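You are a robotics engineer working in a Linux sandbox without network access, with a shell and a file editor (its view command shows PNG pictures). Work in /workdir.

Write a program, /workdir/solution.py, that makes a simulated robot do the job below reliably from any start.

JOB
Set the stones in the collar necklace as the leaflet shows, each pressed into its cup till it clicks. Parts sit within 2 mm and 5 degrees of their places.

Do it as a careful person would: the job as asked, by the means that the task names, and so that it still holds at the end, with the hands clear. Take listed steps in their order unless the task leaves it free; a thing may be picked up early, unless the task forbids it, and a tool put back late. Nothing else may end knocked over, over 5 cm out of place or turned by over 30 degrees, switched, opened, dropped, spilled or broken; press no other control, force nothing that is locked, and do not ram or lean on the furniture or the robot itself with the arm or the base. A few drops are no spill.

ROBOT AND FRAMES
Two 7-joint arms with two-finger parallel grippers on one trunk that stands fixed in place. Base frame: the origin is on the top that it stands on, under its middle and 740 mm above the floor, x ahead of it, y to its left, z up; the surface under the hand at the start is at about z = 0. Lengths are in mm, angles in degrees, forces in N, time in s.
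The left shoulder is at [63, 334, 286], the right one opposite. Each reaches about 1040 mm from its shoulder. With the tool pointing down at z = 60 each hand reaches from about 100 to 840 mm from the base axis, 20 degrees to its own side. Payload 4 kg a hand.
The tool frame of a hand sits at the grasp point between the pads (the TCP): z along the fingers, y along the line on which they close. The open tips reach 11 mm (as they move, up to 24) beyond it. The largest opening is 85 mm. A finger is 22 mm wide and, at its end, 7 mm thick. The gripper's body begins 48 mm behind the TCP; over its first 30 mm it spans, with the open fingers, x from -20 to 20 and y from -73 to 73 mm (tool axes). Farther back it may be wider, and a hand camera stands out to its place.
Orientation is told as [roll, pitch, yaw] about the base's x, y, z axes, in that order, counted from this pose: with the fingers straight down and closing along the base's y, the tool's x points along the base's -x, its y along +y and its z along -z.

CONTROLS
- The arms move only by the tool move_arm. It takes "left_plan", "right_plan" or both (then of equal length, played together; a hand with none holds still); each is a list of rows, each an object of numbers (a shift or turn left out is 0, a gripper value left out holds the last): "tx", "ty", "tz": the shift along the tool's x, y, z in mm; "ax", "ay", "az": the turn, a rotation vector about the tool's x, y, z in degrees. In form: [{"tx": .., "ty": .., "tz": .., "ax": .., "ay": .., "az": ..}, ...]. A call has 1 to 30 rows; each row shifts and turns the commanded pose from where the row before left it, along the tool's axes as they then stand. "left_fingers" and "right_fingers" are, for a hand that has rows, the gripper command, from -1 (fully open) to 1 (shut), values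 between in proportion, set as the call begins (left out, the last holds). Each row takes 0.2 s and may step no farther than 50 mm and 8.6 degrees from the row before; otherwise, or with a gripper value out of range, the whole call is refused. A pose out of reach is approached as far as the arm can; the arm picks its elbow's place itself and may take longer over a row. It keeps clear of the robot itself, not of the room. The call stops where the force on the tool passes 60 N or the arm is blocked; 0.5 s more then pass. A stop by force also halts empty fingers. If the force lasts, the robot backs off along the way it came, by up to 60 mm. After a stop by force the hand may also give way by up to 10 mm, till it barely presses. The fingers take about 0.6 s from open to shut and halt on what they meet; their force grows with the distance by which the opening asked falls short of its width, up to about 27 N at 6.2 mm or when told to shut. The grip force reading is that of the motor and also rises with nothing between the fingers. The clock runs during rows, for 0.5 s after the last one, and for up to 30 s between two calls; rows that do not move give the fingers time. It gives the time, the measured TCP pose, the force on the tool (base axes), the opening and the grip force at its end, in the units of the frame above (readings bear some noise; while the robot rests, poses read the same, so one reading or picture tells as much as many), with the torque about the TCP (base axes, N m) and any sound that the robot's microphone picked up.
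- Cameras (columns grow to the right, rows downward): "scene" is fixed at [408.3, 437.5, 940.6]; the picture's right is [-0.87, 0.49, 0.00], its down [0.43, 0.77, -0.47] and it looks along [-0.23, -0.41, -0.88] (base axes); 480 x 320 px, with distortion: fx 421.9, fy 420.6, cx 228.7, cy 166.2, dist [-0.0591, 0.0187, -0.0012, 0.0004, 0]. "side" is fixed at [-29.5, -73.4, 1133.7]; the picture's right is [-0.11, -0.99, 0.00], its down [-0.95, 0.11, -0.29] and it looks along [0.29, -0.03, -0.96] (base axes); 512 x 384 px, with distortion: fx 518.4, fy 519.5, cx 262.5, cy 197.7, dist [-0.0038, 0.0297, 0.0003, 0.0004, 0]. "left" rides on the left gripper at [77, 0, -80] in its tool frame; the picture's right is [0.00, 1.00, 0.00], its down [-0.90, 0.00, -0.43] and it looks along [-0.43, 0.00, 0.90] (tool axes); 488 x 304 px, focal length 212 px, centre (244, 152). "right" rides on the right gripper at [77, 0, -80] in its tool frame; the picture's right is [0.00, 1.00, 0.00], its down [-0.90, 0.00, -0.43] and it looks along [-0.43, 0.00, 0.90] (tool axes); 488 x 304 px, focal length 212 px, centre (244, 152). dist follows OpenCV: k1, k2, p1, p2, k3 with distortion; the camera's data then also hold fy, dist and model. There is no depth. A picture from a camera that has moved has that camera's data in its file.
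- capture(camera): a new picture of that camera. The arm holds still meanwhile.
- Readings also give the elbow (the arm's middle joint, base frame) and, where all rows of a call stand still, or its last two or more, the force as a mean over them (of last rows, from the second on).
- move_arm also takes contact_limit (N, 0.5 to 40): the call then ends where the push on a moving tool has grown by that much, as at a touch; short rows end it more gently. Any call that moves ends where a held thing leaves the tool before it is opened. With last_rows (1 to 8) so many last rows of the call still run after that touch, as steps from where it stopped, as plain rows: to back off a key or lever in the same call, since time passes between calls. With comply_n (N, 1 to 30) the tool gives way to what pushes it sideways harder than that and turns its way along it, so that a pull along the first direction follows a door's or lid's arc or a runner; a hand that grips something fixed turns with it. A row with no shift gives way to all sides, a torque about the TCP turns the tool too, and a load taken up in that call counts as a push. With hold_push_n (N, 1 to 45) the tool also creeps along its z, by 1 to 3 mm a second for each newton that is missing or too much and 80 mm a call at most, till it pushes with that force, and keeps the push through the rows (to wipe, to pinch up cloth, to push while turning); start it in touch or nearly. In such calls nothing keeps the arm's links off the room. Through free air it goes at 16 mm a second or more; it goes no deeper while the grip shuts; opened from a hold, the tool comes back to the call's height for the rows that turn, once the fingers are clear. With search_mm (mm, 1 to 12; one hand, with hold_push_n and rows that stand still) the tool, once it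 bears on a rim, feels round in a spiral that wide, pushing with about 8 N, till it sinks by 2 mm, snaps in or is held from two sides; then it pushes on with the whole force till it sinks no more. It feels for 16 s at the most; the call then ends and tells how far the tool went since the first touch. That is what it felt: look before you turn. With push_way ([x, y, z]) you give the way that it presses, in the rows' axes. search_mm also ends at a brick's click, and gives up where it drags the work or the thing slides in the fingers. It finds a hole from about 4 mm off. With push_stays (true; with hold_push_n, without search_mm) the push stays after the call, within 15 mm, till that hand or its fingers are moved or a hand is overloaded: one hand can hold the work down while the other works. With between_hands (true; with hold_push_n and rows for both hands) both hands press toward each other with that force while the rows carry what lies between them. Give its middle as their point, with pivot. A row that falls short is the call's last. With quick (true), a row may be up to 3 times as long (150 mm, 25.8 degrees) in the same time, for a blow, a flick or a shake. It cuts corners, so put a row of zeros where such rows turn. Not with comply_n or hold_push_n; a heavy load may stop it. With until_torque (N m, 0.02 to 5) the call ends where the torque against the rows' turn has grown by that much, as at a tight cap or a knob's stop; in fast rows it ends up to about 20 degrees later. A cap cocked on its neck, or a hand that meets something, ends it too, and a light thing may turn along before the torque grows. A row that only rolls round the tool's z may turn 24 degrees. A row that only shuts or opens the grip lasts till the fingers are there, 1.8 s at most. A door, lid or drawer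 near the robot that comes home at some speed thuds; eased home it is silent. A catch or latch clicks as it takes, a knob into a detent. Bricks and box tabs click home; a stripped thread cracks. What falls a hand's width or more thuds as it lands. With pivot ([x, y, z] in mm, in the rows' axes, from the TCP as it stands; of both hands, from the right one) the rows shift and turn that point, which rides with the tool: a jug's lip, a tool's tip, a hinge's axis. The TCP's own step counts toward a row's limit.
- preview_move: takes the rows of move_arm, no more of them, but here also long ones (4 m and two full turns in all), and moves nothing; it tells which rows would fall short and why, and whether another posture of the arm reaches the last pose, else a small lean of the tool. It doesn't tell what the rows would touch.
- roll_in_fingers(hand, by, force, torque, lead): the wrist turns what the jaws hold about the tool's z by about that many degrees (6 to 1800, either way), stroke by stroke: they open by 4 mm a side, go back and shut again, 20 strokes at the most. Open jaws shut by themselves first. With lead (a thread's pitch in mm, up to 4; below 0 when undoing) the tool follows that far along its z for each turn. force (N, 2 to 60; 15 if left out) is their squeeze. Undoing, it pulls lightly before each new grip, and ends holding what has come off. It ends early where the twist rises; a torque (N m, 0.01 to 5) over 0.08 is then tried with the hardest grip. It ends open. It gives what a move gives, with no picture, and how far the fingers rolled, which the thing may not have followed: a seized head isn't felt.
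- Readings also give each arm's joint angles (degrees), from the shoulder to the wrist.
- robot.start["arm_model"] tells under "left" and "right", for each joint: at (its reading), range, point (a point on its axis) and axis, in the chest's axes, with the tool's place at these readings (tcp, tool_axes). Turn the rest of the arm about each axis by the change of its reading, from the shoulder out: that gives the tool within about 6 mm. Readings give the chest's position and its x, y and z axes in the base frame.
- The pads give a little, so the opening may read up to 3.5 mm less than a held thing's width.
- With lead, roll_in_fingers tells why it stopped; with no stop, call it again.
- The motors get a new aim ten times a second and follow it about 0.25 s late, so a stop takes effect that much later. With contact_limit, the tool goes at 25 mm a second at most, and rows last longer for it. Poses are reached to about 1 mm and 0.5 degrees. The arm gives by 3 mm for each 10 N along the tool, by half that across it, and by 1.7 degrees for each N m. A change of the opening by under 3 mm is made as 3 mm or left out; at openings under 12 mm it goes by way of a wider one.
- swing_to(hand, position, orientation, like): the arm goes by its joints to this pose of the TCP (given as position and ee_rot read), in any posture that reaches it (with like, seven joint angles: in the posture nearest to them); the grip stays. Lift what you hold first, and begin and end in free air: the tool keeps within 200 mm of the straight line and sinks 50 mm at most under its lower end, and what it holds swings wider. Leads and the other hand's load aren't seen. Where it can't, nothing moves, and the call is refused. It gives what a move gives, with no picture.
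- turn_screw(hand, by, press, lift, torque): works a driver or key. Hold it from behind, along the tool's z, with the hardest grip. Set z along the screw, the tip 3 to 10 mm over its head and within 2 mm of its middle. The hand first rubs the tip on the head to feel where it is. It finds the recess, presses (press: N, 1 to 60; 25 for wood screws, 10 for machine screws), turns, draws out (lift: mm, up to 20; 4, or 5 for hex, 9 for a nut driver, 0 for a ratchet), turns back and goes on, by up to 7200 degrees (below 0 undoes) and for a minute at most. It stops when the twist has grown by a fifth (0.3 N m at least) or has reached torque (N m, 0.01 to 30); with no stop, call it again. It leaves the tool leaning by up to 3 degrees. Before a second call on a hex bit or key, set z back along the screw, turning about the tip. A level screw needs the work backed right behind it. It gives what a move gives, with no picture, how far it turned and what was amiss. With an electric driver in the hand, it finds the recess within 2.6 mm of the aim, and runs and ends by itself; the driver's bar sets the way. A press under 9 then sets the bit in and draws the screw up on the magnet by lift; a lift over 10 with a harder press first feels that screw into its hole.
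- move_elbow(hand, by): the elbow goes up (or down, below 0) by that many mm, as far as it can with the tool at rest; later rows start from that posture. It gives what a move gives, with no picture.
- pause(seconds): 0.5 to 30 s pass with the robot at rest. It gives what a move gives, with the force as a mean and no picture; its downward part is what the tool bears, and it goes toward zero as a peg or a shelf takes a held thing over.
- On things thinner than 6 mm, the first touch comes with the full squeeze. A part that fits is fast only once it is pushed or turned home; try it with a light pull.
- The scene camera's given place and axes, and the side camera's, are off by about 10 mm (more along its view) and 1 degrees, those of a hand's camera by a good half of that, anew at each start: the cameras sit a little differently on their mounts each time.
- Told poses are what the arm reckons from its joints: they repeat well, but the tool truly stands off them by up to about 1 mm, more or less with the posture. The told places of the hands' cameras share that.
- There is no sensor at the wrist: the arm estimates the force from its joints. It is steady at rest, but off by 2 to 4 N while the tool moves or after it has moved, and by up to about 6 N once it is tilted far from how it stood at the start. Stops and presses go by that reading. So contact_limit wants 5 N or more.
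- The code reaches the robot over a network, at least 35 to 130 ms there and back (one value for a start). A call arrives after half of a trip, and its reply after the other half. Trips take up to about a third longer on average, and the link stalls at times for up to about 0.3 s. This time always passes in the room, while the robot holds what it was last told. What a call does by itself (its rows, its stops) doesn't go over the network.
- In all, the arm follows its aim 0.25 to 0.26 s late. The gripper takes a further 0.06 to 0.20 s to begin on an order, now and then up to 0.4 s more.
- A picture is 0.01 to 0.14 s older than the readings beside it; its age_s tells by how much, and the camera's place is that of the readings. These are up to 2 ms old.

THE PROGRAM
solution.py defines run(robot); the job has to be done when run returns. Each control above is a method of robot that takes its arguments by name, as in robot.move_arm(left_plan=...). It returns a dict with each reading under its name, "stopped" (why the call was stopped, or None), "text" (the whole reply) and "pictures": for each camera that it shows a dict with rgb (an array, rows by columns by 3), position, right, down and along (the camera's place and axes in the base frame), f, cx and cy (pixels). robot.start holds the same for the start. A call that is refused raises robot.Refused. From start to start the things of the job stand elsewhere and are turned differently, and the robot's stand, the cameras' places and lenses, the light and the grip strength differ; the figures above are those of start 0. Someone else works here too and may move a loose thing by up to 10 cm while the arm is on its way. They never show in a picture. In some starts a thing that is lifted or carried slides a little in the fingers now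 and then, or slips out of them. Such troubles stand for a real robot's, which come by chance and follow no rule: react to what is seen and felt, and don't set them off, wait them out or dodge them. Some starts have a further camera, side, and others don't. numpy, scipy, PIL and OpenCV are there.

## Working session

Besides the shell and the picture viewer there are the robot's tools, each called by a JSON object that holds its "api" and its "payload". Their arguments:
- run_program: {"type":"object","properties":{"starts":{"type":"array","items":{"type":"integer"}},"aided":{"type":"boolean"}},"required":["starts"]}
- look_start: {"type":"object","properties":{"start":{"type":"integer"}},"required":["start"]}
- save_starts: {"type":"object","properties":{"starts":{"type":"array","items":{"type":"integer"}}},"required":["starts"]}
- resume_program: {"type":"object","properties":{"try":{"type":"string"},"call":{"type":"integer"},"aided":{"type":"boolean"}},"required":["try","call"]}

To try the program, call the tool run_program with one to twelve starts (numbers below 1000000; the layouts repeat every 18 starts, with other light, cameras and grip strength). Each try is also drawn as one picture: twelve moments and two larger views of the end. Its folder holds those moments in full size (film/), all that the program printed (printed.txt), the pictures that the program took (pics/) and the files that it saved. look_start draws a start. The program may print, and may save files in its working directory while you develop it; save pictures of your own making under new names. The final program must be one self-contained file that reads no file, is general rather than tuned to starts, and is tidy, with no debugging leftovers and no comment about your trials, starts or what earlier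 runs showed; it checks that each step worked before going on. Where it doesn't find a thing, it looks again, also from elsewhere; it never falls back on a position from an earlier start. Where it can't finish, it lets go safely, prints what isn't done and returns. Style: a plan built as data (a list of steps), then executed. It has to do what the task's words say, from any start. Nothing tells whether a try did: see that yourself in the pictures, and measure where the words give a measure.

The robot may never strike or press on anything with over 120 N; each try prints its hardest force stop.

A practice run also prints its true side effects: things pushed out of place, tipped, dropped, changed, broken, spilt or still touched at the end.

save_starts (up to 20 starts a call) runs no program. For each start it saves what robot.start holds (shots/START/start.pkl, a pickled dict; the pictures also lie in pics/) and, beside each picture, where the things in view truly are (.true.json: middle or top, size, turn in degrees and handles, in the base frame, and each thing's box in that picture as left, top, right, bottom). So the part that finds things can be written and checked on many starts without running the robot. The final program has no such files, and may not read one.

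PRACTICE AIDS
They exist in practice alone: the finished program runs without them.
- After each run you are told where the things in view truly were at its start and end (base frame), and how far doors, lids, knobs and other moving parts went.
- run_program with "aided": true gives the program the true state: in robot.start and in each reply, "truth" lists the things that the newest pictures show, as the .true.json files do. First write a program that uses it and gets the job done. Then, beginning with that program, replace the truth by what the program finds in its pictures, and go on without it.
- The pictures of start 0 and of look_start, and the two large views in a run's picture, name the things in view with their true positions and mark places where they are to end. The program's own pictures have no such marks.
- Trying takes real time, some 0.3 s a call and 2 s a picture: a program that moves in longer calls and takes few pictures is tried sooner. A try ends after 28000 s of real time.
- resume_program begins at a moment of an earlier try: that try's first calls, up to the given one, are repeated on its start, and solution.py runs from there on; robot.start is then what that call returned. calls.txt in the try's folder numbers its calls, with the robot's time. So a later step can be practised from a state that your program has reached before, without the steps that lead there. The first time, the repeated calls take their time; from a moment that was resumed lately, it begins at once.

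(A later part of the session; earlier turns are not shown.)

```bash
cd /workdir; cat dev/parts/f_job.py
```

```text
# ------------------------------------------------------------------------------------------------
# Doing the job
# ------------------------------------------------------------------------------------------------

CLOSE_LOOK, WIDE_LOOK, FAR_LOOK, LOOK_OPENING = 140.0, 225.0, 300.0, 50.0
FAIR_FIT = 0.6          # the largest misfit at which it is known how a stone lies
ATTEMPTS = 12
# Where to try for the cup's opening, along and across the fingers' width.
HOPS = [(0, 0, 0), (1.6, 0, 0), (-1.6, 0, 0), (0.8, 1.4, 0), (-0.8, -1.4, 0), (0.8, -1.4, 0), (-0.8, 1.4, 0),
        (3.2, 0, 0), (-3.2, 0, 0)]


class Job:
    def __init__(self, robot):
        self.hands = [Hand(robot, side) for side in ("left", "right")]
        self.hand = self.hands[0]
        self.cups = [Cup(step, kind, np.array([u, v, RIM_Z])) for step, kind, u, v in LEAFLET]
        self.board = None
        self.stones = []        # the loose stones that have been seen
        self.carried = None     # the stone in the fingers, with its transfer
        self.begun = False      # whether a stone has been handled
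        self.troubled = False   # whether there is something to clear up
        self.troubles = 0       # how often the present step has failed

    def room(self, wanted=None):
        return Room(self.board, self.stones, wanted)

    def empty_cups(self):
        return [cup for cup in self.cups if not cup.filled]

    def all_found(self):
        return len(self.stones) >= len(self.empty_cups())

    def lacks(self, kind):
        """Whether fewer stones of this kind are known to lie round the pad than are still to be set."""
        known = [stone for stone in self.stones if stone.kind == kind and not stone.on_pad]
        return len(known) < sum(cup.kind == kind for cup in self.empty_cups())

    def forget(self, place, radius, but=None):
        """Strike the stones at a place off the list."""
        self.stones = [stone for stone in self.stones
                       if stone is but or np.linalg.norm((stone.middle - place)[:2]) > radius]

    # Getting ready

    def find_necklace(self):
        hand = self.hand
        for x, y in ((330, -80), (330, 80), (290, -220), (400, -80)):
            hand.move(*hand.route(tool_pose((x, y, 260), 180)), opening=FULL_OPENING)
            score, necklace = match_necklace(hand.look(), self.cups, np.array([x - 70.0, y]), 160, range(0, 360, 5))
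            if score > 0.55:
                return necklace
        raise Trouble("the necklace wasn't found")

    def calibrate(self, hand):
        """Find the camera's mount from the cups, seen from all round, and the height by a touch."""
        self.use(hand)
        hand.mount, sighted = np.zeros(6), []
        necklace = self.board.frame if self.board else self.find_necklace()
        twists = sorted((60, 130, 200, 280), reverse=bool(hand.polar(hand.goal)[3] > 180))
        for twist, aside in zip(twists + [165, 95, 240], itertools.cycle((55, -55))):
            middle = necklace(NECKLACE_MIDDLE)
            yaw = bearing(middle - hand.shoulder) + twist
            way = hand.route(tool_pose(middle + about_z(yaw) @ [20, aside, 125], yaw))
            if not hand.can_follow(way):
                continue
            hand.move(*way, opening=FULL_OPENING)
            view = hand.look()
            yaws = bearing(necklace.R[:, 0]) + np.arange(-4, 5)
            if not sighted:
                guess_mount(view, self.cups, middle, yaws)
            _, seen = match_necklace(view, self.cups, middle, 30, yaws)
            sightings = sight_cups(view, seen, self.cups, 3.0)
            if len(sightings) >= 2:
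                sighted.append((view, sightings))
                hand.mount, necklace, _ = adjust(sighted, necklace)
            if len(sighted) >= 4:
                break
        else:
            raise Trouble("the cups can't be made out")
        views = [view for view, _ in sighted]
        self.feel_height(necklace([20, 0, PAD_Z]))
        for view in views:
            view.refresh()
        sighted = [(view, sight_cups(view, necklace, self.cups) or old) for view, old in sighted]
        hand.mount, necklace, misses = adjust(sighted, necklace)
        say('calibrated', hand.side, hand.mount, hand.bias, necklace.p, bearing(necklace.R[:, 0]), misses)  # DBG
        if misses > 1.5:
            raise Trouble("the camera can't be calibrated")
        self.board = self.board or Board(necklace, self.cups)
        hand.bias += necklace(NECKLACE_MIDDLE) - self.board.frame(NECKLACE_MIDDLE)
        for view in views:
            view.refresh()
        hand.white = self.board.mat_colour(views)
        for view in views:
            self.note(view)

    def feel_height(self, point):
        hand, z = self.hand, point[2] + tip_reach(0)
        above = tool_pose(with_z(point[:2], TRAVEL_Z), bearing(point - hand.shoulder) + 180)
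        hand.move(*hand.route(above), above.at_height(z + 6), opening=0)
        for _ in range(3):
            if hand.move(above.at_height(z - 4), step=2, contact=5) and abs(hand.pose.p[2] - z) < 2.5:
                hand.bias[2] += hand.pose.p[2] - z
                break
        hand.move(above)

    def use(self, hand):
        if hand is not self.hand:
            say('switch to', hand.side)  # DBG
            self.retire()
            self.hand.park()
            self.hand = hand
        hand.unpark()

    def retire(self):
        """Bring the working hand upright and high over the open middle of the table."""
        hand = self.hand
        twist = np.clip(hand.polar(hand.goal)[3], 80, 280)
        point = np.array([330.0, 30.0 * hand.outward, 220.0])
        pose = tool_pose(point, bearing(point - hand.shoulder) + twist)
        if not self.travel(pose):
            self.rise(150)
            hand.swing(pose)

    def rise(self, z):
        """Lift the hand to a height; if the robot is in its own way there, go toward the open middle first."""
        hand, start = self.hand, self.hand.goal
        outward = unit((OPEN_MIDDLE - start.p) * [1, 1, 0])
        ways = [[start.shifted(aside * outward), start.shifted(aside * outward).at_height(max(z, start.p[2]))]
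                for aside in (0, 30, 60, 100, 150)]
        clear = ways[:1] + [way for way in ways[1:] if self.board and self.room().gap(
            hand.route(*way), hand.opening) > 0]
        hand.move(*next(filter(hand.can_follow, clear), ways[0]), step=GENTLE_STEP)

    def travel(self, end, opening=None, then=(), wanted=None):
        """Go to a pose by a clear way, if there is one and the arm can go on along another."""
        hand = self.hand
        way = self.room(wanted).way(hand, hand.goal, end, opening or hand.opening)
        say('   no way', hand.polar(hand.goal), hand.polar(end)) if way is None else 0  # DBG
        if way is None or not hand.can_follow([*way, *then]):
            return False
        hand.move(*way, step=GENTLE_STEP if self.carried else FULL_STEP, opening=opening)
        return True

    # Finding stones

    def view_of(self, point, distance, unlike=None):
        """Take a picture of a place; None if there is nowhere to look from."""
        opening = FULL_OPENING if distance > CLOSE_LOOK else LOOK_OPENING
        for hand in sorted(self.hands, key=lambda hand: hand.parked):
            poses = viewpoints(hand, point, distance, self.room(), unlike)
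            if poses:
                self.use(hand)
            for pose in poses[:9:2]:
                if self.travel(pose, opening):
                    return hand.look()
        return None

    def look_at(self, point, distance, unlike=None):
        view = self.view_of(point, distance, unlike)
        if view is not None:
            self.note(view)
        return view

    def note(self, view):
        """Bring the necklace's pose and the list of loose stones up to date with a picture."""
        self.board.follow(view)
        self.board.mask(view)
        seen = spot_stones(view, self.board, pearls_on_necklace=self.begun and self.lacks("pearl"))
        for stone in list(self.stones):
            match = min(seen, key=lambda other: np.linalg.norm(other.middle - stone.middle), default=None)
            if match is not None and np.linalg.norm((match.middle - stone.middle)[:2]) < 14:
                seen.remove(match)
                if stone.pose is None:
                    stone.kind, stone.middle = match.kind or stone.kind, match.middle
            elif view.covers(stone.middle, 16) and np.linalg.norm(view.camera.p - stone.middle) < 200:
                if stone.on_pad or not Sighting(view, stone.middle, stone.kind or "pearl").outlines:
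                    self.stones.remove(stone)
        self.stones += seen
        [say('  stray', stone.kind, stone.middle, truth_near(stone.middle)) for stone in seen if stone.on_pad]  # DBG

    def search(self, near, enough, unseen=None):
        """Look over the table, outward from a place, till enough has been found; what is left unseen."""
        if unseen is None:
            grid = level_grid(range(0, 480, 40), range(-490, 360, 40), MAT_Z).reshape(-1, 3)
            unseen = [point for point in grid if self.board.in_reach(point)]
        while unseen and not enough():
            target = min(unseen, key=lambda point: np.linalg.norm(point - near))
            patch = [point for point in unseen if np.linalg.norm(point - target) < 100]
            view = self.look_at(np.mean(patch, axis=0), WIDE_LOOK)
            unseen = [point for point in unseen if point is not target and not (view and view.covers(point))]
            say('  searched', np.mean(patch, axis=0), len(unseen), len(self.stones))  # DBG
        return unseen

    def measure(self, stone, view):
        """Fit the stone to this picture and those before; tell whether that is enough to take it."""
        kinds = {cup.kind for cup in self.empty_cups()}
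        if stone.kind in kinds - {"pearl"}:     # glare on gold can pass for a pearl
            kinds = {stone.kind}
        for views in (stone.views[-2:] + [view], stone.views[-1:] + [view], [view])[max(0, 2 - len(stone.views)):]:
            result = measure_stone(views, stone.middle, kinds, self.board)
            say('  fit', stone.kind, len(views), result and (result[0], result[1](MIDDLE), result[1].tilt, bearing(result[1].R[:, 0]), result[2]), truth_near(stone.middle))  # DBG
            if result is not None and (result[2] < FAIR_FIT or (stone.on_pad and len(views) > 1)):
                kind, stone.pose, stone.misfit = result
                stone.middle, stone.views = stone.pose(MIDDLE), views
                self.forget(stone.middle, 11, but=stone)
                plain = stone.pose.tilt < 1 and stone.misfit < 0.3 and not stone.on_pad
                if plain or len(views) > 1:
                    stone.kind = kind
                return plain or len(views) > 1
        stone.pose, stone.views = None, [view]
        return False

    def examine(self, stone):
        """Look at a stone from close by till it is known how it lies; forget it if that fails."""
        stone.views = []
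        for _ in range(4):
            view = self.look_at(stone.middle, CLOSE_LOOK, unlike=stone.views[-1] if stone.views else None)
            if view is None or stone not in self.stones:
                break
            if self.measure(stone, view):
                return True
        self.stones = [other for other in self.stones if other is not stone]
        return False

    def find(self, kind):
        """A loose stone of this kind, or one that lies on the pad or in the way, measured from close by."""
        def candidates():
            strays = [stone for stone in self.stones if (stone.on_pad or stone.in_the_way) and stone.failures < 4]
            others = {cup.kind for cup in self.empty_cups()} - {kind}
            return strays or [stone for stone in self.stones if stone.kind not in others]

        unseen = None
        for _ in range(2 * len(self.cups)):
            unseen = self.search(self.hand.goal.p, candidates, unseen)
            if not candidates():
                break
            stone = min(candidates(), key=lambda stone: (stone.kind != kind, stone.failures,
                                                         np.linalg.norm(stone.middle - self.hand.goal.p)))
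            if self.examine(stone) and stone in candidates():
                return stone
        raise Trouble(f"no loose {kind} stone was found")

    # Moving stones

    def transfers(self, stone, cup):
        """What can be done with a stone: set it, else turn it gem up, else move it to a better place."""
        aims = ["shift", "rescue"]
        if stone.pose.tilt > 12:
            aims.insert(0, "turn")
        elif stone.pose.tilt < 1 and stone.kind == cup.kind:
            aims.insert(0, "set")
        if stone.misfit >= FAIR_FIT or stone.failures > 2:
            aims.reverse()
        for aim in aims:
            transfers = plan_transfers(stone, aim, cup if aim == "set" else None, self.hands, self.room(stone))
            say('  plan', aim, [(t.hand.side[0], round(t.cost, 1), round(t.hand.polar(t.pick)[5]), round(t.hand.polar(t.pick)[3])) for t in transfers[:6]], len(transfers))  # DBG
            yield from sorted(transfers, key=lambda transfer: transfer.hand is not transfers[0].hand)

    def approach(self, stone, cup):
        """Choose a transfer and hover over the stone, looking till the hand stands right for it."""
        for _ in range(5):
            for transfer in self.transfers(stone, cup):
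                pick, put = transfer.pick, transfer.put
                onward = self.room(stone).way(transfer.hand, pick, put.shifted(HOVER * UP), transfer.width)
                if onward is None:
                    continue
                if transfer.hand is self.hand and hovers(self.hand, pick):
                    if self.hand.can_follow([pick, *onward, put]):
                        return transfer
                    continue
                self.use(transfer.hand)
                if self.travel(pick.shifted(HOVER * UP), LOOK_OPENING, [pick, *onward, put], wanted=stone):
                    break
            else:
                for other in self.stones:
                    other.in_the_way = 0 < np.linalg.norm(other.middle - stone.middle) < 40
                raise Trouble(f"there is no way to take the {stone.kind} stone")
            view = self.hand.look()
            self.note(view)
            if stone not in self.stones or not self.measure(stone, view):
                raise Trouble("the stone doesn't lie as it did")
        raise Trouble("the stone can't be measured well")

    def take(self, stone, transfer, slack=PICK_SLACK):
        hand, pick = self.hand, transfer.pick
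        self.begun = True
        hand.move(pick.shifted(16 * UP), step=10, opening=transfer.width + slack)
        lead = hand.make_up(pick.p + 16 * UP)
        for _ in range(2):
            if not hand.move(pick.shifted(lead), step=3, contact=7) or hand.pose.p[2] < pick.p[2] + 1.0:
                break
        else:
            raise Trouble("a finger came down on something")
        hand.grip(0)
        say('  took', hand.pose.p - pick.p, 'gap', hand.opening, transfer.width, 'held', transfer.held.p, 'pitch', hand.polar(pick)[5], hand.polar(transfer.put)[5], hand.joints)  # DBG
        self.stones.remove(stone)
        self.carried = stone, transfer
        transfer.held = transfer.held.shifted(hand.pose.local(pick.p) * [1, 0, 1])
        if hand.opening < 6 or (transfer.cup and not -2.0 < hand.opening - transfer.width < 1.6):
            raise Trouble("the fingers didn't close on the stone's band")

    def carry(self, pose):
        if not self.travel(pose):
            raise Trouble("there is no way to carry the stone")
        if self.hand.opening < 6:
            raise Trouble("the stone has left the fingers")

    def let_go(self):
        """Open a little and lift the fingers off the stone; the stone, where it was left."""
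        (stone, transfer), hand = self.carried, self.hand
        middle = hand.pose(transfer.held(MIDDLE))
        hand.grip(max(hand.opening, transfer.width) + PUT_SLACK)
        self.carried = None
        self.stones.append(Stone(stone.kind, middle, failures=-1))
        hand.move(hand.goal.shifted(18 * UP), step=6)
        return self.stones[-1]

    def put_down(self, put):
        self.carry(put.shifted(10 * UP))
        self.hand.move(put.shifted(-0.7 * UP), step=2, pushing=True)
        say('  put', self.hand.pose.p - put.p, self.hand.force, self.hand.joints)  # DBG
        self.let_go()

    def aim_at_cup(self, transfer):
        """Look at the cup from over it; the tool's pose that seats the held stone there."""
        cup, put = transfer.cup, transfer.put
        ahead = unit(put.R[:, 0] * [1, 1, 0])
        for back in (20, 38, 55):
            self.carry(put.shifted(HOVER * UP - (back + max(0, 25 * put.R[2, 0])) * ahead))
            view = self.hand.look()
            middle = self.board.follow(view).get(cup)
            say('  hover cup', None if middle is None else (middle - self.board.frame(cup.place)), 'true', truth_in_hand(view), transfer.held([0, 0, 6]))  # DBG
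            VIEWS[-1].update(held=(transfer.held.p, transfer.held.R), kind=cup.kind)  # DBG
            if middle is not None:
                stone = put @ transfer.held
                spin = wrap(bearing(self.board.necklace.R[:, 0]) - bearing(stone.R[:, 0]), SYMMETRY[cup.kind])
                return Pose(with_z(middle[:2], SEATED_Z), about_z(spin) @ stone.R) @ transfer.held.inverse()
        self.board.lost = True
        raise Trouble("the cup can't be made out")

    def seat(self, transfer):
        """Lower the stone into its cup; where it bears on the rim, try again a little aside."""
        hand, heights = self.hand, {}
        put = self.aim_at_cup(transfer)
        put = EXPERIMENT(self, put)  # DBG
        hand.move(put.shifted(18 * UP), put.shifted(6 * UP), step=20)
        lead = hand.make_up(put.p + 6 * UP) * [1, 1, 0]
        say('  above', about_z(yaw_and_lean(put.R)[0]).T @ (hand.pose.p - put.p))  # DBG
        for hop in HOPS + [None]:
            if hop is None:     # back to the middle of the lowest places
                hop = tuple(np.mean([key for key in heights if heights[key] < min(heights.values()) + 0.5], axis=0))
            heights[hop] = hand.probe(put.shifted(lead + about_z(yaw_and_lean(put.R)[0]) @ hop))
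            say('  seat', hop, about_z(yaw_and_lean(put.R)[0]).T @ (hand.pose.p - put.p), hand.force)  # DBG
            if hand.snapped or heights[hop] < max(0.7, max(heights.values()) - 1.2):
                hand.move(hand.goal.at_height(hand.pose.p[2]), pushing=True)
                return
            if heights[hop] > 7:
                break
        raise Trouble("the stone doesn't sink into its cup")

    def press(self, stone):
        """Press the stone with the shut fingertips, if it sits low in its cup, till it snaps in."""
        hand, top = self.hand, pressing_pose(stone.middle, self.hand.goal)
        hand.move(top.shifted(10 * UP), opening=0)
        unloaded = hand.force
        height = hand.probe(top)
        say('  top', top.local(hand.pose.p) * [1, 1, -1], hand.force, hand.opening)  # DBG
        if -2.5 < height < 1.0:
            hand.press(top, unloaded)
        hand.move(top.shifted(12 * UP), pushing=True)

    def free_hand(self):
        """Lift the hand and lay down what it may still hold."""
        hand = self.hand
        self.rise(TRAVEL_Z)
        if self.carried is not None and hand.opening >= 6:
            stone, transfer = self.carried
            pitch = hand.polar(transfer.pick)[5]
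            put = completed(replace(transfer, pick=hand.goal, cup=None), stone.kind, pitch, self.room()).put
            if put is None:
                raise Trouble("there is no place to lay the stone down")
            self.put_down(put)
        self.carried = None

    def recover(self):
        """Free the hand, at times bring the arm into a fresh posture, and look for a stone gone astray."""
        carried, place = self.carried, with_z(self.hand.pose.p[:2], PAD_Z)
        self.free_hand()
        if self.troubles % 3 == 0 and self.board is not None:
            self.retire()
        self.troubled = False
        if carried is not None and self.board.lost:
            view = self.view_of(self.board.necklace(NECKLACE_MIDDLE), FAR_LOOK)
            if view is not None:
                self.board.relocate(view)
        if carried is not None:
            view = self.look_at(place, WIDE_LOOK)
            if not self.all_found():
                self.look_at(place, WIDE_LOOK, unlike=view)
            self.search(place, self.all_found)

    # The steps of the plan

    def advance(self, cup):
        """Bring a stone into the cup, or one move nearer to it."""
        stone = self.find(cup.kind)
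        stone.failures += 1
        transfer = self.approach(stone, cup)
        self.take(stone, transfer)
        if transfer.cup is None:
            self.put_down(transfer.put)
            return
        self.hand.snapped = False
        try:
            self.seat(transfer)
            seated = self.hand.goal
            stone = self.let_go()
            self.press(stone)
        finally:
            if self.hand.snapped:
                cup.filled = True
                self.forget(self.board.necklace(cup.place), 8)
        if not cup.filled:
            self.take(stone, replace(transfer, pick=seated.shifted(0.5 * UP), cup=None), PUT_SLACK)
            raise Trouble("the stone didn't snap in and was taken out")

    def fill(self, cup):
        for _ in range(5):
            if not cup.filled:
                self.advance(cup)
        if not cup.filled:
            raise Trouble("the stone doesn't come to lie ready for setting")

    def check(self, step):
        """Look over the necklace, and fill anew any cup up to this step whose bare floor shows."""
        cups = [cup for cup in self.cups if cup.step <= step]
        unseen = [cup for cup in cups if cup.step == step]
        for _ in range(2):
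            view = self.view_of(self.board.necklace([cup.place for cup in unseen]).mean(axis=0), WIDE_LOOK)
            if view is None:
                break
            self.board.follow(view)
            seen = [cup for cup in cups if view.covers(self.board.necklace(cup.place))]
            for cup in seen:
                cup.filled = cup.filled and not is_bare(view, self.board.necklace, cup)
            unseen = [cup for cup in unseen if cup not in seen]
            say('  check', step, len(seen), len(unseen), [cup.filled for cup in seen])  # DBG
            if not unseen:
                break
        for cup in cups:
            self.fill(cup)

    def plan(self):
        """The steps of the job, as (name, action, arguments)."""
        steps = [("park the right arm", self.hands[1].park, ())]
        steps += [(f"calibrate the {hand.side} camera", self.calibrate, (hand,)) for hand in self.hands]
        steps += [("find the stones", self.search, (OPEN_MIDDLE, self.all_found))]
        for step, cups in itertools.groupby(self.cups, key=lambda cup: cup.step):
            steps += [(f"step {step}, set {cup.kind}", self.fill, (cup,)) for cup in cups]
            steps += [(f"step {step}, check", self.check, (step,))]
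        return steps

    def carry_out(self, name, action, arguments):
        """Try a step till it has worked, clearing up after each trouble; tell whether it did."""
        say('CUP' if action == self.fill else 'STEP', name.split()[-1])  # DBG
        for self.troubles in range(ATTEMPTS):
            try:
                if self.troubled:
                    self.recover()
                action(*arguments)
                return True
            except (Trouble, np.linalg.LinAlgError) as trouble:
                print(f"Trouble at \"{name}\": {trouble}.")
                self.troubled = True
        return False

    def finish(self):
        """Leave nothing in the fingers, and the hand clear of the work."""
        self.free_hand()
        if self.board is not None:
            self.retire()


def run(robot):
    robot = Logged(robot)  # DBG
    job = Job(robot)
    JOB[0] = job  # DBG
    steps = job.plan()
    while steps and job.carry_out(*steps[0]):
        steps.pop(0)
    job.troubled = False
    job.carry_out("clear the hand", job.finish, ())
    print("Not done: " + "; ".join(name for name, _, _ in steps) + "." if steps else "All stones are set.")
```

```bash
cd /workdir; cat dev/parts/c_necklace.py
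```

```text
# ------------------------------------------------------------------------------------------------
# Seeing the necklace
# ------------------------------------------------------------------------------------------------

CUP_OUTLINES = {kind: grown(outline, RIM_WIDTH) for kind, outline in OUTLINES.items()}
NECKLACE_MIDDLE = np.array([95.0, 0.0, 0.0])


@dataclass(eq=False)
class Cup:
    step: int
    kind: str
    place: np.ndarray       # in the necklace's frame, at the height of the rim
    filled: bool = False


def necklace_pose(x, y, yaw):
    """The necklace's frame: on the table under the middle of the neck ring, x toward the pendant."""
    return Pose(np.array([x, y, 0.0]), about_z(yaw))


def outside_box(points, box):
    """How far points lie outside a rectangle; below 0 inside it."""
    return np.maximum(np.maximum(box[0] - points[..., 0], points[..., 0] - box[1]),
                      np.maximum(box[2] - points[..., 1], points[..., 1] - box[3]))


def level_grid(xs, ys, z):
    return with_z(np.stack(np.meshgrid(xs, ys, indexing="ij"), axis=-1), z)


def wire_points(cups):
    """Points along the neck ring and along the links that join it and the cups."""
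    ring = polygon(NECK_RING[1], NECK_RING[1], 72) + (NECK_RING[0], 0)
    places = [cup.place[:2] for cup in cups]
    links = [(a, b) for a, b in itertools.combinations(places, 2) if np.linalg.norm(a - b) < 43]
    links += [(place, 0.75 * place) for place in places if np.linalg.norm(place) < 80]
    return np.vstack([ring] + [np.linspace(a, b, 8) for a, b in links])


class Board:
    """Mat and pad, and on them the necklace, which slides a little between its pins."""

    def __init__(self, necklace, cups):
        self.frame = self.necklace = necklace
        self.cups, self.wires = cups, wire_points(cups)
        self.lost = False       # a cup wasn't where it was expected

    def in_reach(self, point):
        """Whether a loose stone can lie there: on the table before the leaflet, off the robot's feet."""
        return (-40 < point[0] < self.frame.p[0] - MAT_BOX[0] + 5 and -560 < point[1] < 400
                and all(np.linalg.norm(point[:2] - COLUMNS[:, :2], axis=1) > COLUMNS[:, 2]))

    def floor_under(self, points):
        local = self.frame.local(points)
        return np.select([outside_box(local, PAD_BOX) < 0, outside_box(local, MAT_BOX) < 0],
                         [PAD_Z, MAT_Z], TABLE_Z)

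    def height_under(self, points):
        """The height of what a stone would lie on, the necklace's cups included."""
        heights, local = self.floor_under(points), self.necklace.local(points)[..., None, :2]
        for cup in self.cups:
            outline = OUTLINES[cup.kind]
            beyond = ((local - outline - cup.place[:2]) * edge_normals(outline)).sum(axis=-1).max(axis=-1)
            heights = np.select([beyond < 0.6, beyond < RIM_WIDTH], [SEATED_Z, RIM_Z], heights)
        return heights

    def mat_colour(self, views):
        grid = self.frame(level_grid(np.arange(-60, 180, 6), np.r_[-330:-130:6, 130:330:6], MAT_Z))
        seen = [(view, view.pixels(grid)) for view in views]
        colour = np.median(np.vstack([sample(view.rgb, pixels)[sample(view.free, pixels) > 0.99]
                                      for view, pixels in seen]), axis=0)
        return colour / colour[1]

    def mask(self, view):
        """Mark in a view what lies beside the set stones, and what beside the whole necklace."""
        def cover(image, outline, top):
            prism = np.vstack([with_z(outline, PAD_Z), with_z(outline, top)])
            fill_hull(image, view.pixels(self.necklace(prism)), 0)

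        view.beside_stones = view.free.copy()
        for cup in self.cups:
            if cup.filled:
                cover(view.beside_stones, grown(OUTLINES[cup.kind], 1.5) + cup.place[:2], HOME_Z + STONE_HEIGHT)
        view.beside_necklace = view.beside_stones.copy()
        for cup in self.cups:
            cover(view.beside_necklace, grown(CUP_OUTLINES[cup.kind], 1.0) + cup.place[:2], RIM_Z)
        for point in self.wires:
            cover(view.beside_necklace, point + polygon(3.3, 3.3, 6), RIM_Z - 1)

    def relocate(self, view):
        """Move the whole board to where a picture shows the necklace, if that is far from where it was."""
        middle, yaw = self.necklace(NECKLACE_MIDDLE), bearing(self.necklace.R[:, 0])
        score, necklace = match_necklace(view, self.cups, middle, 110, yaw + np.arange(-30, 31, 2))
        if score > 0.4 and np.linalg.norm(necklace(NECKLACE_MIDDLE) - middle) > 6:
            self.frame = self.necklace = necklace
        self.lost = False

    def follow(self, view):
        """Bring the necklace's pose up to date by the empty cups in a picture; where each was seen."""
        cups = [cup for cup in self.cups if not cup.filled and view.covers(self.necklace(cup.place), 1)]
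        if not cups:
            return {}
        necklace = slide_onto_rims(view, self.necklace, cups)
        seen = {cup: view.on_level(pixel, RIM_Z) for cup, pixel in sight_cups(view, necklace, cups)}
        if seen:
            places, found = np.array([cup.place for cup in seen]), self.necklace.local(list(seen.values()))
            arms = places - places.mean(axis=0)
            spin = about_z(np.degrees(np.cross(arms, found - places)[:, 2].sum() / ((arms ** 2).sum() + 60 ** 2)))
            self.necklace = self.necklace @ Pose(found.mean(axis=0) - spin @ places.mean(axis=0), spin)
        return seen


def brightness(view):
    return cv2.GaussianBlur(view.rgb.astype(np.float32) @ np.float32([0.7, 0.3, 0]), (0, 0), 0.5)


def match_necklace(view, cups, around, reach, yaws):
    """Slide the pattern of the cups over the rectified picture; the best score and pose."""
    cell, corner = 2.0, np.array([10.0, -100.0])
    pattern = np.zeros((86 * 4, 101 * 4), np.uint8)
    for cup in cups:
        fill_hull(pattern, ((CUP_OUTLINES[cup.kind] + cup.place[:2] - corner) / cell * 4 + 1.5)[:, ::-1], 255)
    pattern = cv2.resize(pattern, (101, 86), interpolation=cv2.INTER_AREA).astype(np.float32)
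    pattern = cv2.GaussianBlur(pattern, (0, 0), 0.8)
    image = np.sqrt(brightness(view))
    image = np.where(view.free > 0.5, image, np.percentile(image, 10)).astype(np.float32)
    xs, ys = (np.arange(-reach, size * cell + reach, cell) for size in pattern.shape)
    grid = level_grid(xs + corner[0], ys + corner[1], RIM_Z) - NECKLACE_MIDDLE
    best = (-1.0, None)
    for yaw in yaws:
        frame = Pose(with_z(around[:2], 0), about_z(yaw))
        flat = cv2.GaussianBlur(sample(image, view.pixels(frame(grid))), (0, 0), 0.6)
        flat[::2, ::2] += 0.3       # a grain that keeps blank parts from matching
        _, score, _, (column, row) = cv2.minMaxLoc(cv2.matchTemplate(flat, pattern, cv2.TM_CCOEFF_NORMED))
        if score > best[0]:
            origin = frame(np.array([xs[row], ys[column], 0]) - NECKLACE_MIDDLE)
            best = (score, necklace_pose(origin[0], origin[1], yaw))
    return best


def guess_mount(view, cups, around, yaws):
    """Shift the hand's camera along its view to where the pattern of the cups matches best."""
    def score(shift):
        view.hand.mount = np.array([0, 0, shift, 0, 0, 0], float)
        view.refresh()
        return match_necklace(view, cups, around, 30, yaws)[0]

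    score(max(range(-24, 25, 4), key=score))


def slide_onto_rims(view, necklace, cups):
    """The necklace's pose, shifted so that the outlines of these cups are bright inside and dark outside."""
    image, score = np.log(brightness(view) + 10), 0.0
    shifts = level_grid(np.arange(-7, 8), np.arange(-7, 8), 0).reshape(-1, 1, 3)
    for cup in cups:
        points, normals = along_outline(CUP_OUTLINES[cup.kind], 36)
        inner, outer = (view.pixels(necklace(with_z(points + side * normals, 0) + cup.place + shifts))
                        for side in (-1.0, 1.2))
        fall = np.clip(sample(image, inner) - sample(image, outer), -0.6, 0.6)
        score += (fall * sample(view.free, inner) * sample(view.free, outer)).sum(axis=1)
    return necklace.shifted(necklace.R @ shifts[score.argmax(), 0])


def measure_cup(view, image, necklace, cup, reach):
    """Fit a cup's bright rim near its expected place; the cup's middle, or None."""
    points, normals = along_outline(CUP_OUTLINES[cup.kind], 48)
    design = np.column_stack([normals, np.ones(len(normals))])
    fit = np.zeros(3)       # shift along and across, and swelling by glare
    for span in (reach, 1.3, 1.0):
        offsets = np.arange(-span - 0.4, span + 0.41, 0.1)
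        line = (points + cup.place[:2] + fit[:2])[:, None] + normals[:, None] * (offsets + fit[2])[:, None]
        pixels = view.pixels(necklace(with_z(line, RIM_Z)))
        profile = sample(image, pixels)
        fall = profile[:, :-8] - profile[:, 8:]
        peak = fall.argmax(axis=1)
        seen = (sample(view.free, pixels).min(axis=1) > 0.5) & (fall.max(axis=1) > 4)
        seen &= (peak > 0) & (peak < fall.shape[1] - 1)
        if seen.mean() < 0.6:
            return None
        found, weights = offsets[4:-4][peak], seen.astype(float)
        for _ in range(8):
            change = np.linalg.lstsq(design * weights[:, None], found * weights, rcond=None)[0]
            misses = found - design @ change
            weights = seen / np.sqrt(1 + (misses / 0.25) ** 2)
        fit += change
    if (seen & (abs(misses) < 0.5)).mean() < 0.62 or abs(fit[2]) > 0.8:
        return None
    return necklace(cup.place + [fit[0], fit[1], 0])


def sight_cups(view, necklace, cups, reach=2.0):
    """The empty cups that a picture shows, as pairs of cup and pixel."""
    image, sightings = brightness(view), []
    for cup in cups:
        middle = measure_cup(view, image, necklace, cup, reach)
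        if middle is not None:
            sightings.append((cup, view.pixels(middle)))
    return sightings


def adjust(sighted, necklace):
    """The camera's mount and the necklace's pose that best explain the cups in several pictures."""
    def misses(values):
        pose, parts = necklace_pose(*values[6:9]), [values[:6] / [6, 6, 10, 1, 1, 1]]
        for (view, sightings), error in zip(sighted, values[9:].reshape(-1, 6)):
            camera = view.camera_with(values[:6]).shifted(-view.hand.bias) @ Pose(error[:3], turn(error[3:]))
            pixels = view.pixels(pose([cup.place for cup, _ in sightings]), camera)
            parts += [(pixels - [pixel for _, pixel in sightings]).ravel() / 0.15,
                      error / [0.25, 0.25, 0.25, 0.04, 0.04, 0.04]]
        return np.concatenate(parts)

    start = np.concatenate([sighted[0][0].hand.mount, necklace.p[:2], [bearing(necklace.R[:, 0])],
                            np.zeros(6 * len(sighted))])
    result = least_squares(misses, start, loss="soft_l1", f_scale=2.0, max_nfev=40)
    return result.x[:6], necklace_pose(*result.x[6:9]), float(np.median(abs(result.fun)))
```

```bash
cd /workdir; cat dev/parts/d_stones.py
```

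```text
# ------------------------------------------------------------------------------------------------
# Seeing the stones
# ------------------------------------------------------------------------------------------------

# Rings of a stone's crown as (scale of the outline, height above the underside).
CUT_CROWN = [(0.94, 7.9), (0.81, 10.0), (0.5, STONE_HEIGHT)]
DOMED_CROWN = [(0.94, 8.0), (0.93, 9.6), (0.82, 11.0), (0.58, 11.8), (0.3, STONE_HEIGHT)]
MIDDLE = np.array([0.0, 0.0, 5.2])      # a stone's centre of mass

# Weights of red, green and blue that make a gem stand out from mat, wood and gold, and its hue.
GEM_COLOURS = {
    "teardrop": ((0.9, -1.32, 0.42), 9), "round": ((0.9, -1.32, 0.42), 28),
    "square": ((0.9, -1.32, 0.42), 58), "hexagon": ((-0.7, 0.4, 0.3), 125),
    "oval": ((-0.9, 1.32, -0.42), 183),
}
WOOD_BLUE = -0.25       # the table's blue chroma in the light that makes the mat grey
DIRECTIONS = polygon(1, 1, 36)


class Shape:
    """A kind of stone as a convex body: origin in its underside, z toward the gem."""

    def __init__(self, kind):
        outline = OUTLINES[kind]
        crown = DOMED_CROWN if kind == "pearl" else CUT_CROWN
        rings = [with_z(grown(outline, -CHAMFER), 0), with_z(outline, CHAMFER), with_z(outline, BAND_TOP)]
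        rings += [with_z(outline * scale, z) for scale, z in crown]
        self.corners = np.vstack(rings)
        self.radius = np.linalg.norm(self.corners - MIDDLE, axis=1).max()
        index = np.arange(len(self.corners)).reshape(len(rings), -1)
        after = np.roll(index, -1, axis=1)
        faces = [(index[0, ::-1], "gold"), (index[-1], "gem")]
        for ring in (0, 1, *range(3, len(rings) - 1)):
            quads = np.column_stack([index[ring], after[ring], after[ring + 1], index[ring + 1]])
            faces += [(quad, "gold" if ring < 2 else "gem") for quad in quads]
        loops = [self.corners[face] for face, _ in faces]
        areas = np.array([np.cross(loop, np.roll(loop, -1, axis=0)).sum(axis=0) / 2 for loop in loops])
        self.normals, self.areas = unit(areas), np.linalg.norm(areas, axis=1)
        self.gold = np.array([part == "gold" for _, part in faces])
        self.touches = np.zeros((len(faces), len(self.corners)), np.float32)
        self.rests = {}     # the orientations in which it can lie on a level surface
        for row, (face, _), loop, normal in zip(self.touches, faces, loops, self.normals):
            row[face] = 1
            inward = np.cross(normal, unit(np.roll(loop, -1, axis=0) - loop))
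            if ((MIDDLE - loop) * inward).sum(axis=1).min() > -0.3:
                tilt = angle_between(normal, -UP)
                rest = turn([0, tilt, 0]) @ about_z(-bearing(normal))
                self.rests[round(tilt), round(bearing(normal)) % SYMMETRY[kind]] = rest


SHAPES = {kind: Shape(kind) for kind in OUTLINES}


@dataclass(eq=False)
class Stone:
    kind: str               # None while only its gold has been seen
    middle: np.ndarray
    pose: Pose = None       # known once it has been measured from close by
    views: list = field(default_factory=list)
    misfit: float = 0.0
    failures: int = 0
    in_the_way: bool = False    # it keeps the fingers from a neighbour

    @property
    def on_pad(self):
        return self.middle[2] > PAD_Z


def balanced(view):
    return cv2.GaussianBlur((view.rgb / view.hand.white).astype(np.float32), (0, 0), 0.6)


def chroma(colours):
    logs = np.log(np.maximum(colours, 0) + 4)
    return logs[..., 0] - logs[..., 1], logs[..., 2] - logs[..., 1]


def gem_signal(colours, kind):
    if kind != "pearl":
        return colours @ np.float32(GEM_COLOURS[kind][0]) * ~is_gold(colours)
    red, blue = chroma(colours)
    pale = np.clip((blue + 0.22) / 0.09, 0, 1) * np.clip((0.25 - np.maximum(abs(red), blue)) / 0.1, 0, 1)
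    return colours[..., 1] * pale


def is_gold(colours):
    """Gold is yellower than the wood, which itself turns yellow where it is overexposed."""
    red, blue = chroma(colours)
    limit = np.clip(-0.22 - 2.5 * red, -0.5, np.where(colours[..., 1] > 195, -0.45, -0.22))
    return (blue < limit) & (red > -0.1) & (red < -0.6 * blue)


def is_bare(view, necklace, cup):
    """Whether a picture shows the gold floor of a cup, which a stone would hide."""
    middle = np.vstack([polygon(2, 2, 6), polygon(4, 4, 12)]) + cup.place[:2]
    return is_gold(sample(balanced(view), view.pixels(necklace(with_z(middle, RIM_Z + 2))))).mean() > 0.75


def disc(size):
    return cv2.getStructuringElement(cv2.MORPH_ELLIPSE, (size, size))


def blobs(mask):
    count, labels = cv2.connectedComponents(mask.astype(np.uint8), connectivity=4)
    for label, box in enumerate(find_objects(labels), 1):
        rows, columns = np.nonzero(labels[box] == label)
        yield rows + box[0].start, columns + box[1].start


def on_floor(view, board, pixel, height):
    """The middle of a stone of which this pixel shows a point at that height."""
    for level in (PAD_Z, MAT_Z, TABLE_Z):
        point = view.on_level(pixel, level + height)
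        if board.floor_under(point + with_z(polygon(3, 3, 8), 0)).max() >= level:
            return with_z(point[:2], level + 6)


def surroundings(view, board, colours):
    """For each place of a picture, how bright the mat would look there and how blue the floor is."""
    rows, columns = np.mgrid[0:colours.shape[0]:4, 0:colours.shape[1]:4]
    floor = board.floor_under(view.on_level(np.dstack([columns, rows]), MAT_Z))
    light = colours[::4, ::4, 1] / np.select([floor == PAD_Z, floor == MAT_Z], [0.51, 1.0], 1.68)
    own_blue, free = WOOD_BLUE * (floor == TABLE_Z), view.free[::4, ::4] > 0.5
    light, tint = (median_filter(np.where(free, part, np.median(part[free])), 15)
                   for part in (light, chroma(colours[::4, ::4])[1] - own_blue))
    return [cv2.resize(part, colours.shape[1::-1]) for part in (light, own_blue + tint)]


def spot_stones(view, board, pearls_on_necklace):
    """All that looks like a loose stone in a picture.  Glare on an empty cup looks like a pearl."""
    colours = balanced(view)
    red, blue = chroma(colours)
    light, floor_blue = surroundings(view, board, colours)
    creamy = (blue < -0.07) & (abs(blue - floor_blue) > 0.06)
    white = gem_signal(colours, "pearl") > light * np.where(creamy, 0.85, 1.5)
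    white = cv2.morphologyEx(white.astype(np.uint8), cv2.MORPH_OPEN, disc(3)) > 0
    coloured = (np.hypot(red, blue) > 0.3) & (blue > -0.17 - 0.05 * red) & (colours.max(axis=2) > 25)
    gold = cv2.morphologyEx(is_gold(colours) * view.beside_necklace, cv2.MORPH_OPEN, disc(4)) > 0.5
    masks = [("gem", coloured, 25), ("pearl", white, 35), (None, gold, 35)]
    stones, sights = [], []
    for look, mask, least in masks:
        for rows, columns in blobs(mask & (view.beside_stones > 0.5)):
            if len(rows) < 12:
                continue
            pixels = np.column_stack([columns, rows]).astype(float)
            middle = on_floor(view, board, pixels.mean(axis=0), 8)
            distance = np.linalg.norm(middle - view.camera.p)
            rays = unit(view.rays(pixels))
            area = ((rays @ view.camera.R[:, 2]) ** 3).sum() * (distance / view.focal) ** 2
            spread = abs(np.linalg.eigvalsh(np.cov(rays.T * distance))) ** 0.5
            glare = (look == "pearl" and view.beside_necklace[rows, columns].mean() < 0.5
                     and not (pearls_on_necklace and np.median(view.rgb[rows, columns, 1]) < 235))
            if (not (least < area < 520 and spread[1] > 1.3 and spread[2] < 9 and view.covers(middle))
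                    or glare or not board.in_reach(middle)
                    or any(np.linalg.norm(other - unit(rays.mean(axis=0))) * distance < 13 for other in sights)):
                continue
            kind = look
            if look == "gem":
                strong = np.argsort(np.hypot(red, blue)[rows, columns])[len(rows) // 2:]
                hue = bearing([np.median(part[rows, columns][strong]) for part in (red, blue)])
                kind = min(GEM_COLOURS, key=lambda name: abs(wrap(GEM_COLOURS[name][1] - hue)))
            stones.append(Stone(kind, middle))
            sights.append(unit(rays.mean(axis=0)))
    return stones


def gem_mask(colours, kind, shown, offset):
    """Where a gem shows in a patch of a picture; offset is the distance from the patch's middle."""
    if kind != "pearl":
        signal = gem_signal(colours, kind) * shown
        strong = np.percentile(signal[offset < 8], 80)
        return (signal > strong * (0.2 if kind == "hexagon" else 0.4)) & (strong > 12)
    floor_blue = np.median(chroma(colours[(offset > 12) & (offset < 18)])[1])
    warmth = np.clip(WOOD_BLUE - floor_blue, 0, 0.15)       # of sunlight, beyond the wood's own
    colours = colours * np.exp(np.array([-0.6, 0, 1]) * warmth)
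    signal = gem_signal(colours, kind) * shown
    mask = signal > max(0.4 * np.percentile(signal[offset < 8], 90), 45)
    grey_floor = (signal > 0.5 * colours[..., 1]) & (offset > 13)
    if grey_floor.mean() > 0.01:
        blue = chroma(colours)[1]
        mask &= (blue < np.median(blue[grey_floor]) - 0.05) | (signal > 1.5 * np.median(signal[grey_floor]))
    return mask


class Sighting:
    """The outlines of a stone's gem, of its gold and of the whole, across the line of sight.

    An outline is kept as its extent in each of the DIRECTIONS, in mm at the stone's distance.
    """
    CELL, HALF = 0.25, 24.0

    def __init__(self, view, middle, kind):
        sight = unit(middle - view.camera.p)
        right = unit(np.cross(view.camera.R[:, 1], sight))
        self.eye = Pose(view.camera.p, np.column_stack([right, np.cross(sight, right), sight]))
        self.distance = np.linalg.norm(middle - view.camera.p)
        steps = np.arange(-self.HALF, self.HALF, self.CELL)
        grid = level_grid(steps, steps, self.distance)
        pixels = view.pixels(self.eye(grid))
        colours = sample(balanced(view), pixels)
        offset = np.linalg.norm(grid[..., :2], axis=-1)
        for_gem, for_gold = ((sample(mask, pixels) > 0.5) & (offset < 18)
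                             for mask in (view.beside_stones, view.beside_necklace))
        gem = self.nearest(gem_mask(colours, kind, for_gem, offset), offset)
        gold = is_gold(colours) & for_gold
        whole = self.nearest(cv2.morphologyEx((gem | gold).astype(np.uint8), cv2.MORPH_CLOSE, disc(13)), offset)
        gem, gold = gem & whole, gold & whole & ~gem
        self.gold_share = gold.sum() / max(gold.sum() + gem.sum(), 1)
        parts = [("gem", gem, for_gem)] * int(self.gold_share < 0.75)
        parts += [("gold", gold, for_gold), ("whole", whole, for_gold)] * int(self.gold_share > 0.3)
        self.on_necklace = (for_gem & ~for_gold)[offset < 9].mean() > 0.2
        self.outlines = {}
        for part, mask, shown in parts:
            if mask.sum() * self.CELL ** 2 > 20:
                extents = grid[mask][:, :2] @ DIRECTIONS.T
                weights = cv2.erode(shown.astype(np.uint8), disc(5))[mask][extents.argmax(axis=0)].astype(float)
                if kind == "pearl":     # its lower side mirrors the floor's colour
                    lower = DIRECTIONS @ (UP @ self.eye.R)[:2] < -0.22
                    weights[lower & gem[mask][extents.argmax(axis=0)]] *= 0.2
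                if weights.mean() > 0.25:
                    self.outlines[part] = (extents.max(axis=0), weights)
        if self.outlines:
            self.middle = self.eye(grid[whole].mean(axis=0))
        self.debug = colours, gem, gold  # DBG

    @staticmethod
    def nearest(mask, offset):
        """The blob that has most of itself near the middle, without thin strands."""
        mask = cv2.morphologyEx(mask.astype(np.uint8), cv2.MORPH_OPEN, disc(7))
        count, labels = cv2.connectedComponents(mask)
        if count < 2:
            return mask > 0
        return labels == 1 + np.bincount(labels.ravel(), np.exp(-(offset.ravel() / 8) ** 2))[1:].argmax()

    def at_height(self, z):
        sight = self.middle - self.eye.p
        return self.eye.p + sight * (z - self.eye.p[2]) / sight[2]

    def misses(self, shape, rotations, places, slack=0.0):
        """By how much the stone in each of these poses misses what was seen, a slack shift apart."""
        corners = self.eye.local(shape.corners @ rotations.transpose(0, 2, 1) + places[:, None])
        extents = (corners[..., :2] / corners[..., 2:] * self.distance) @ DIRECTIONS.T
        to_eye = np.einsum("hij,hi->hj", rotations, unit(self.eye.p - places - rotations @ MIDDLE))
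        facing = np.maximum(to_eye @ shape.normals.T, 0)
        result = []
        for part, (seen, weights) in self.outlines.items():
            faces = {"whole": True, "gem": ~shape.gold, "gold": shape.gold}[part]
            shown = (facing * faces) @ shape.touches > 0
            result.append(seen - np.where(shown[..., None], extents, -10.0).max(axis=1))
        weights = np.concatenate([weights for _, weights in self.outlines.values()])
        result = np.hstack(result) * weights
        if slack:
            shifts = np.tile(DIRECTIONS, (len(self.outlines), 1)) * weights[:, None]
            result -= np.clip(result @ np.linalg.pinv(shifts).T, -slack, slack) @ shifts.T
        result = result.reshape(len(places), len(self.outlines), -1)
        weights = weights.reshape(len(self.outlines), -1)
        swelling = np.clip(result.sum(axis=2) / (weights.sum(axis=1) + 2), -0.7, 0.7)     # by blur
        result = (result - swelling[..., None] * weights).reshape(len(places), -1)
        share = (facing * shape.gold) @ shape.areas / (facing @ shape.areas) - self.gold_share
        share -= np.clip(share, -0.1, 0.6 if self.on_necklace else 0.25)
        return np.hstack([result, np.tile(10 * share[:, None], 6)])


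def misfit(misses):
    """A mean of the misses that a few bad places don't spoil."""
    return np.mean(np.sqrt(misses ** 2 + 0.01) - 0.1, axis=-1)


def refine(sightings, shape, pose_of, count):
    """Vary pose_of(values) from zeros till it matches the sightings; the pose and its misfit."""
    def misses(values):
        poses = [pose_of(row) for row in np.atleast_2d(values)]
        rotations, places = np.array([pose.R for pose in poses]), np.array([pose.p for pose in poses])
        return np.hstack([sighting.misses(shape, rotations, places, slack=1.5 * (sighting is not sightings[-1]))
                          for sighting in sightings])

    values, nudges = np.zeros(count), np.vstack([np.zeros(count), np.eye(count), -np.eye(count)]) * 0.25
    for _ in range(12):
        tried = misses(values + nudges)
        slopes = (tried[1:count + 1] - tried[count + 1:]) / 0.5
        weighted = slopes / np.sqrt(1 + (tried[0] / 0.2) ** 2)
        step = np.linalg.solve(weighted @ slopes.T + 0.05 * np.eye(count), weighted @ tried[0])
        values -= np.clip(step, -2, 2)
        if abs(step).max() < 0.02:
            break
    return pose_of(values), float(misfit(misses(values))[0])


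def standing_on(shape, rotation, middle, level):
    lowest = (shape.corners @ rotation[2]).min()
    return Pose(with_z((middle - rotation @ MIDDLE)[:2], level - lowest), rotation)


def fit_stone(sightings, kind, board, leaning=False):
    """The pose in which a stone of this kind best matches the sightings, and its misfit."""
    shape, latest = SHAPES[kind], sightings[-1]
    rests = list(shape.rests.values())
    if leaning:
        rests = [turn([0, tilt, 0]) @ about_z(spin) for tilt in (25, 50, 75, 110, 150)
                 for spin in range(0, SYMMETRY[kind], 30)]
    rotations = np.array([about_z(yaw) @ rest for rest in rests for yaw in range(0, 360, 15)])
    places = latest.middle - rotations @ MIDDLE
    rough = sum(misfit(sighting.misses(shape, rotations, places, slack=np.inf)) for sighting in sightings)
    rough = rough.reshape(len(rests), -1)
    chosen = [rotations[rest * rough.shape[1] + rough[rest].argmin()] for rest in rough.min(axis=1).argsort()[:3]]
    near = latest.middle + level_grid(np.arange(-13, 14), np.arange(-13, 14), 0).reshape(-1, 3)
    results = []
    for rotation, level in itertools.product(chosen, set(board.height_under(near))):
        start = latest.at_height(level + 6)

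        def pose_of(values):
            spin = turn(np.r_[values[3:], 0] * 5) @ about_z(values[2] * 5) if leaning else about_z(values[2] * 5)
            return standing_on(shape, spin @ rotation, start + [*values[:2], 0], level)

        pose, cost = refine(sightings, shape, pose_of, 5 if leaning else 3)
        corners = pose(shape.corners * [0.8, 0.8, 1])
        sunk = (board.height_under(corners) - corners[:, 2]).max() > (4 if level < SEATED_Z else 1)
        base = pose(MIDDLE) + with_z(polygon(2, 2, 4), 0) if level < RIM_Z else corners
        borne = board.height_under(base).max() >= level
        unusual = abs(wrap(pose.tilt, 90)) > 1 or level == RIM_Z
        results.append((cost + 0.2 * (sunk or not borne) + 0.06 * unusual, pose))
    cost, pose = min(results, key=lambda result: result[0])
    return pose, cost


def turned_to_corners(views, pose):
    """An upright round stone's pose with a finer turn, from the twelve slight corners of its gem."""
    rays, radii, corners = polygon(1, 1, 120), np.arange(5, 12, 0.1), 0
    for view in views:
        signal = balanced(view) @ np.float32(GEM_COLOURS["round"][0])
        middle = pose([0, 0, CUT_CROWN[0][1]])
        for _ in range(3):
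            profiles = sample(signal, view.pixels(middle + with_z(rays[:, None] * radii[:, None], 0)))
            falls = (np.minimum(np.gradient(profiles, axis=1), 0) ** 2 + 1e-6) * np.exp(-((radii - 8.4) / 2) ** 2)
            waves = np.fft.ifft(falls @ radii / falls.sum(axis=1))
            middle += [2 * waves[1].real, 2 * waves[1].imag, 0]
        corners += waves[12] * np.exp(-(angle_between(view.camera.p - middle, UP) / 30) ** 2)
    return Pose(pose.p, about_z(np.angle(corners, deg=True) / 12))


def measure_stone(views, middle, kinds, board):
    """Which of these kinds the stone near middle is, how it lies, and the misfit; or None."""
    results = []
    for kind in kinds:
        sightings = [Sighting(view, middle, kind) for view in views]
        if all(sighting.outlines for sighting in sightings):
            pose, cost = fit_stone(sightings, kind, board)
            around = board.floor_under(pose(MIDDLE) + with_z(polygon(16, 16, 8), 0))
            if cost > 0.3 and len(views) > 1 and (np.ptp(around) > 0 or around[0] == PAD_Z):
                leaning, leaning_cost = fit_stone(sightings, kind, board, leaning=True)
                if leaning_cost < 0.7 * cost:
                    pose, cost = leaning, leaning_cost
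            if kind == "round" and pose.tilt < 1:
                pose = turned_to_corners(views, pose)
            results.append((kind, pose, cost))
    return min(results, key=lambda result: result[2], default=None)
```

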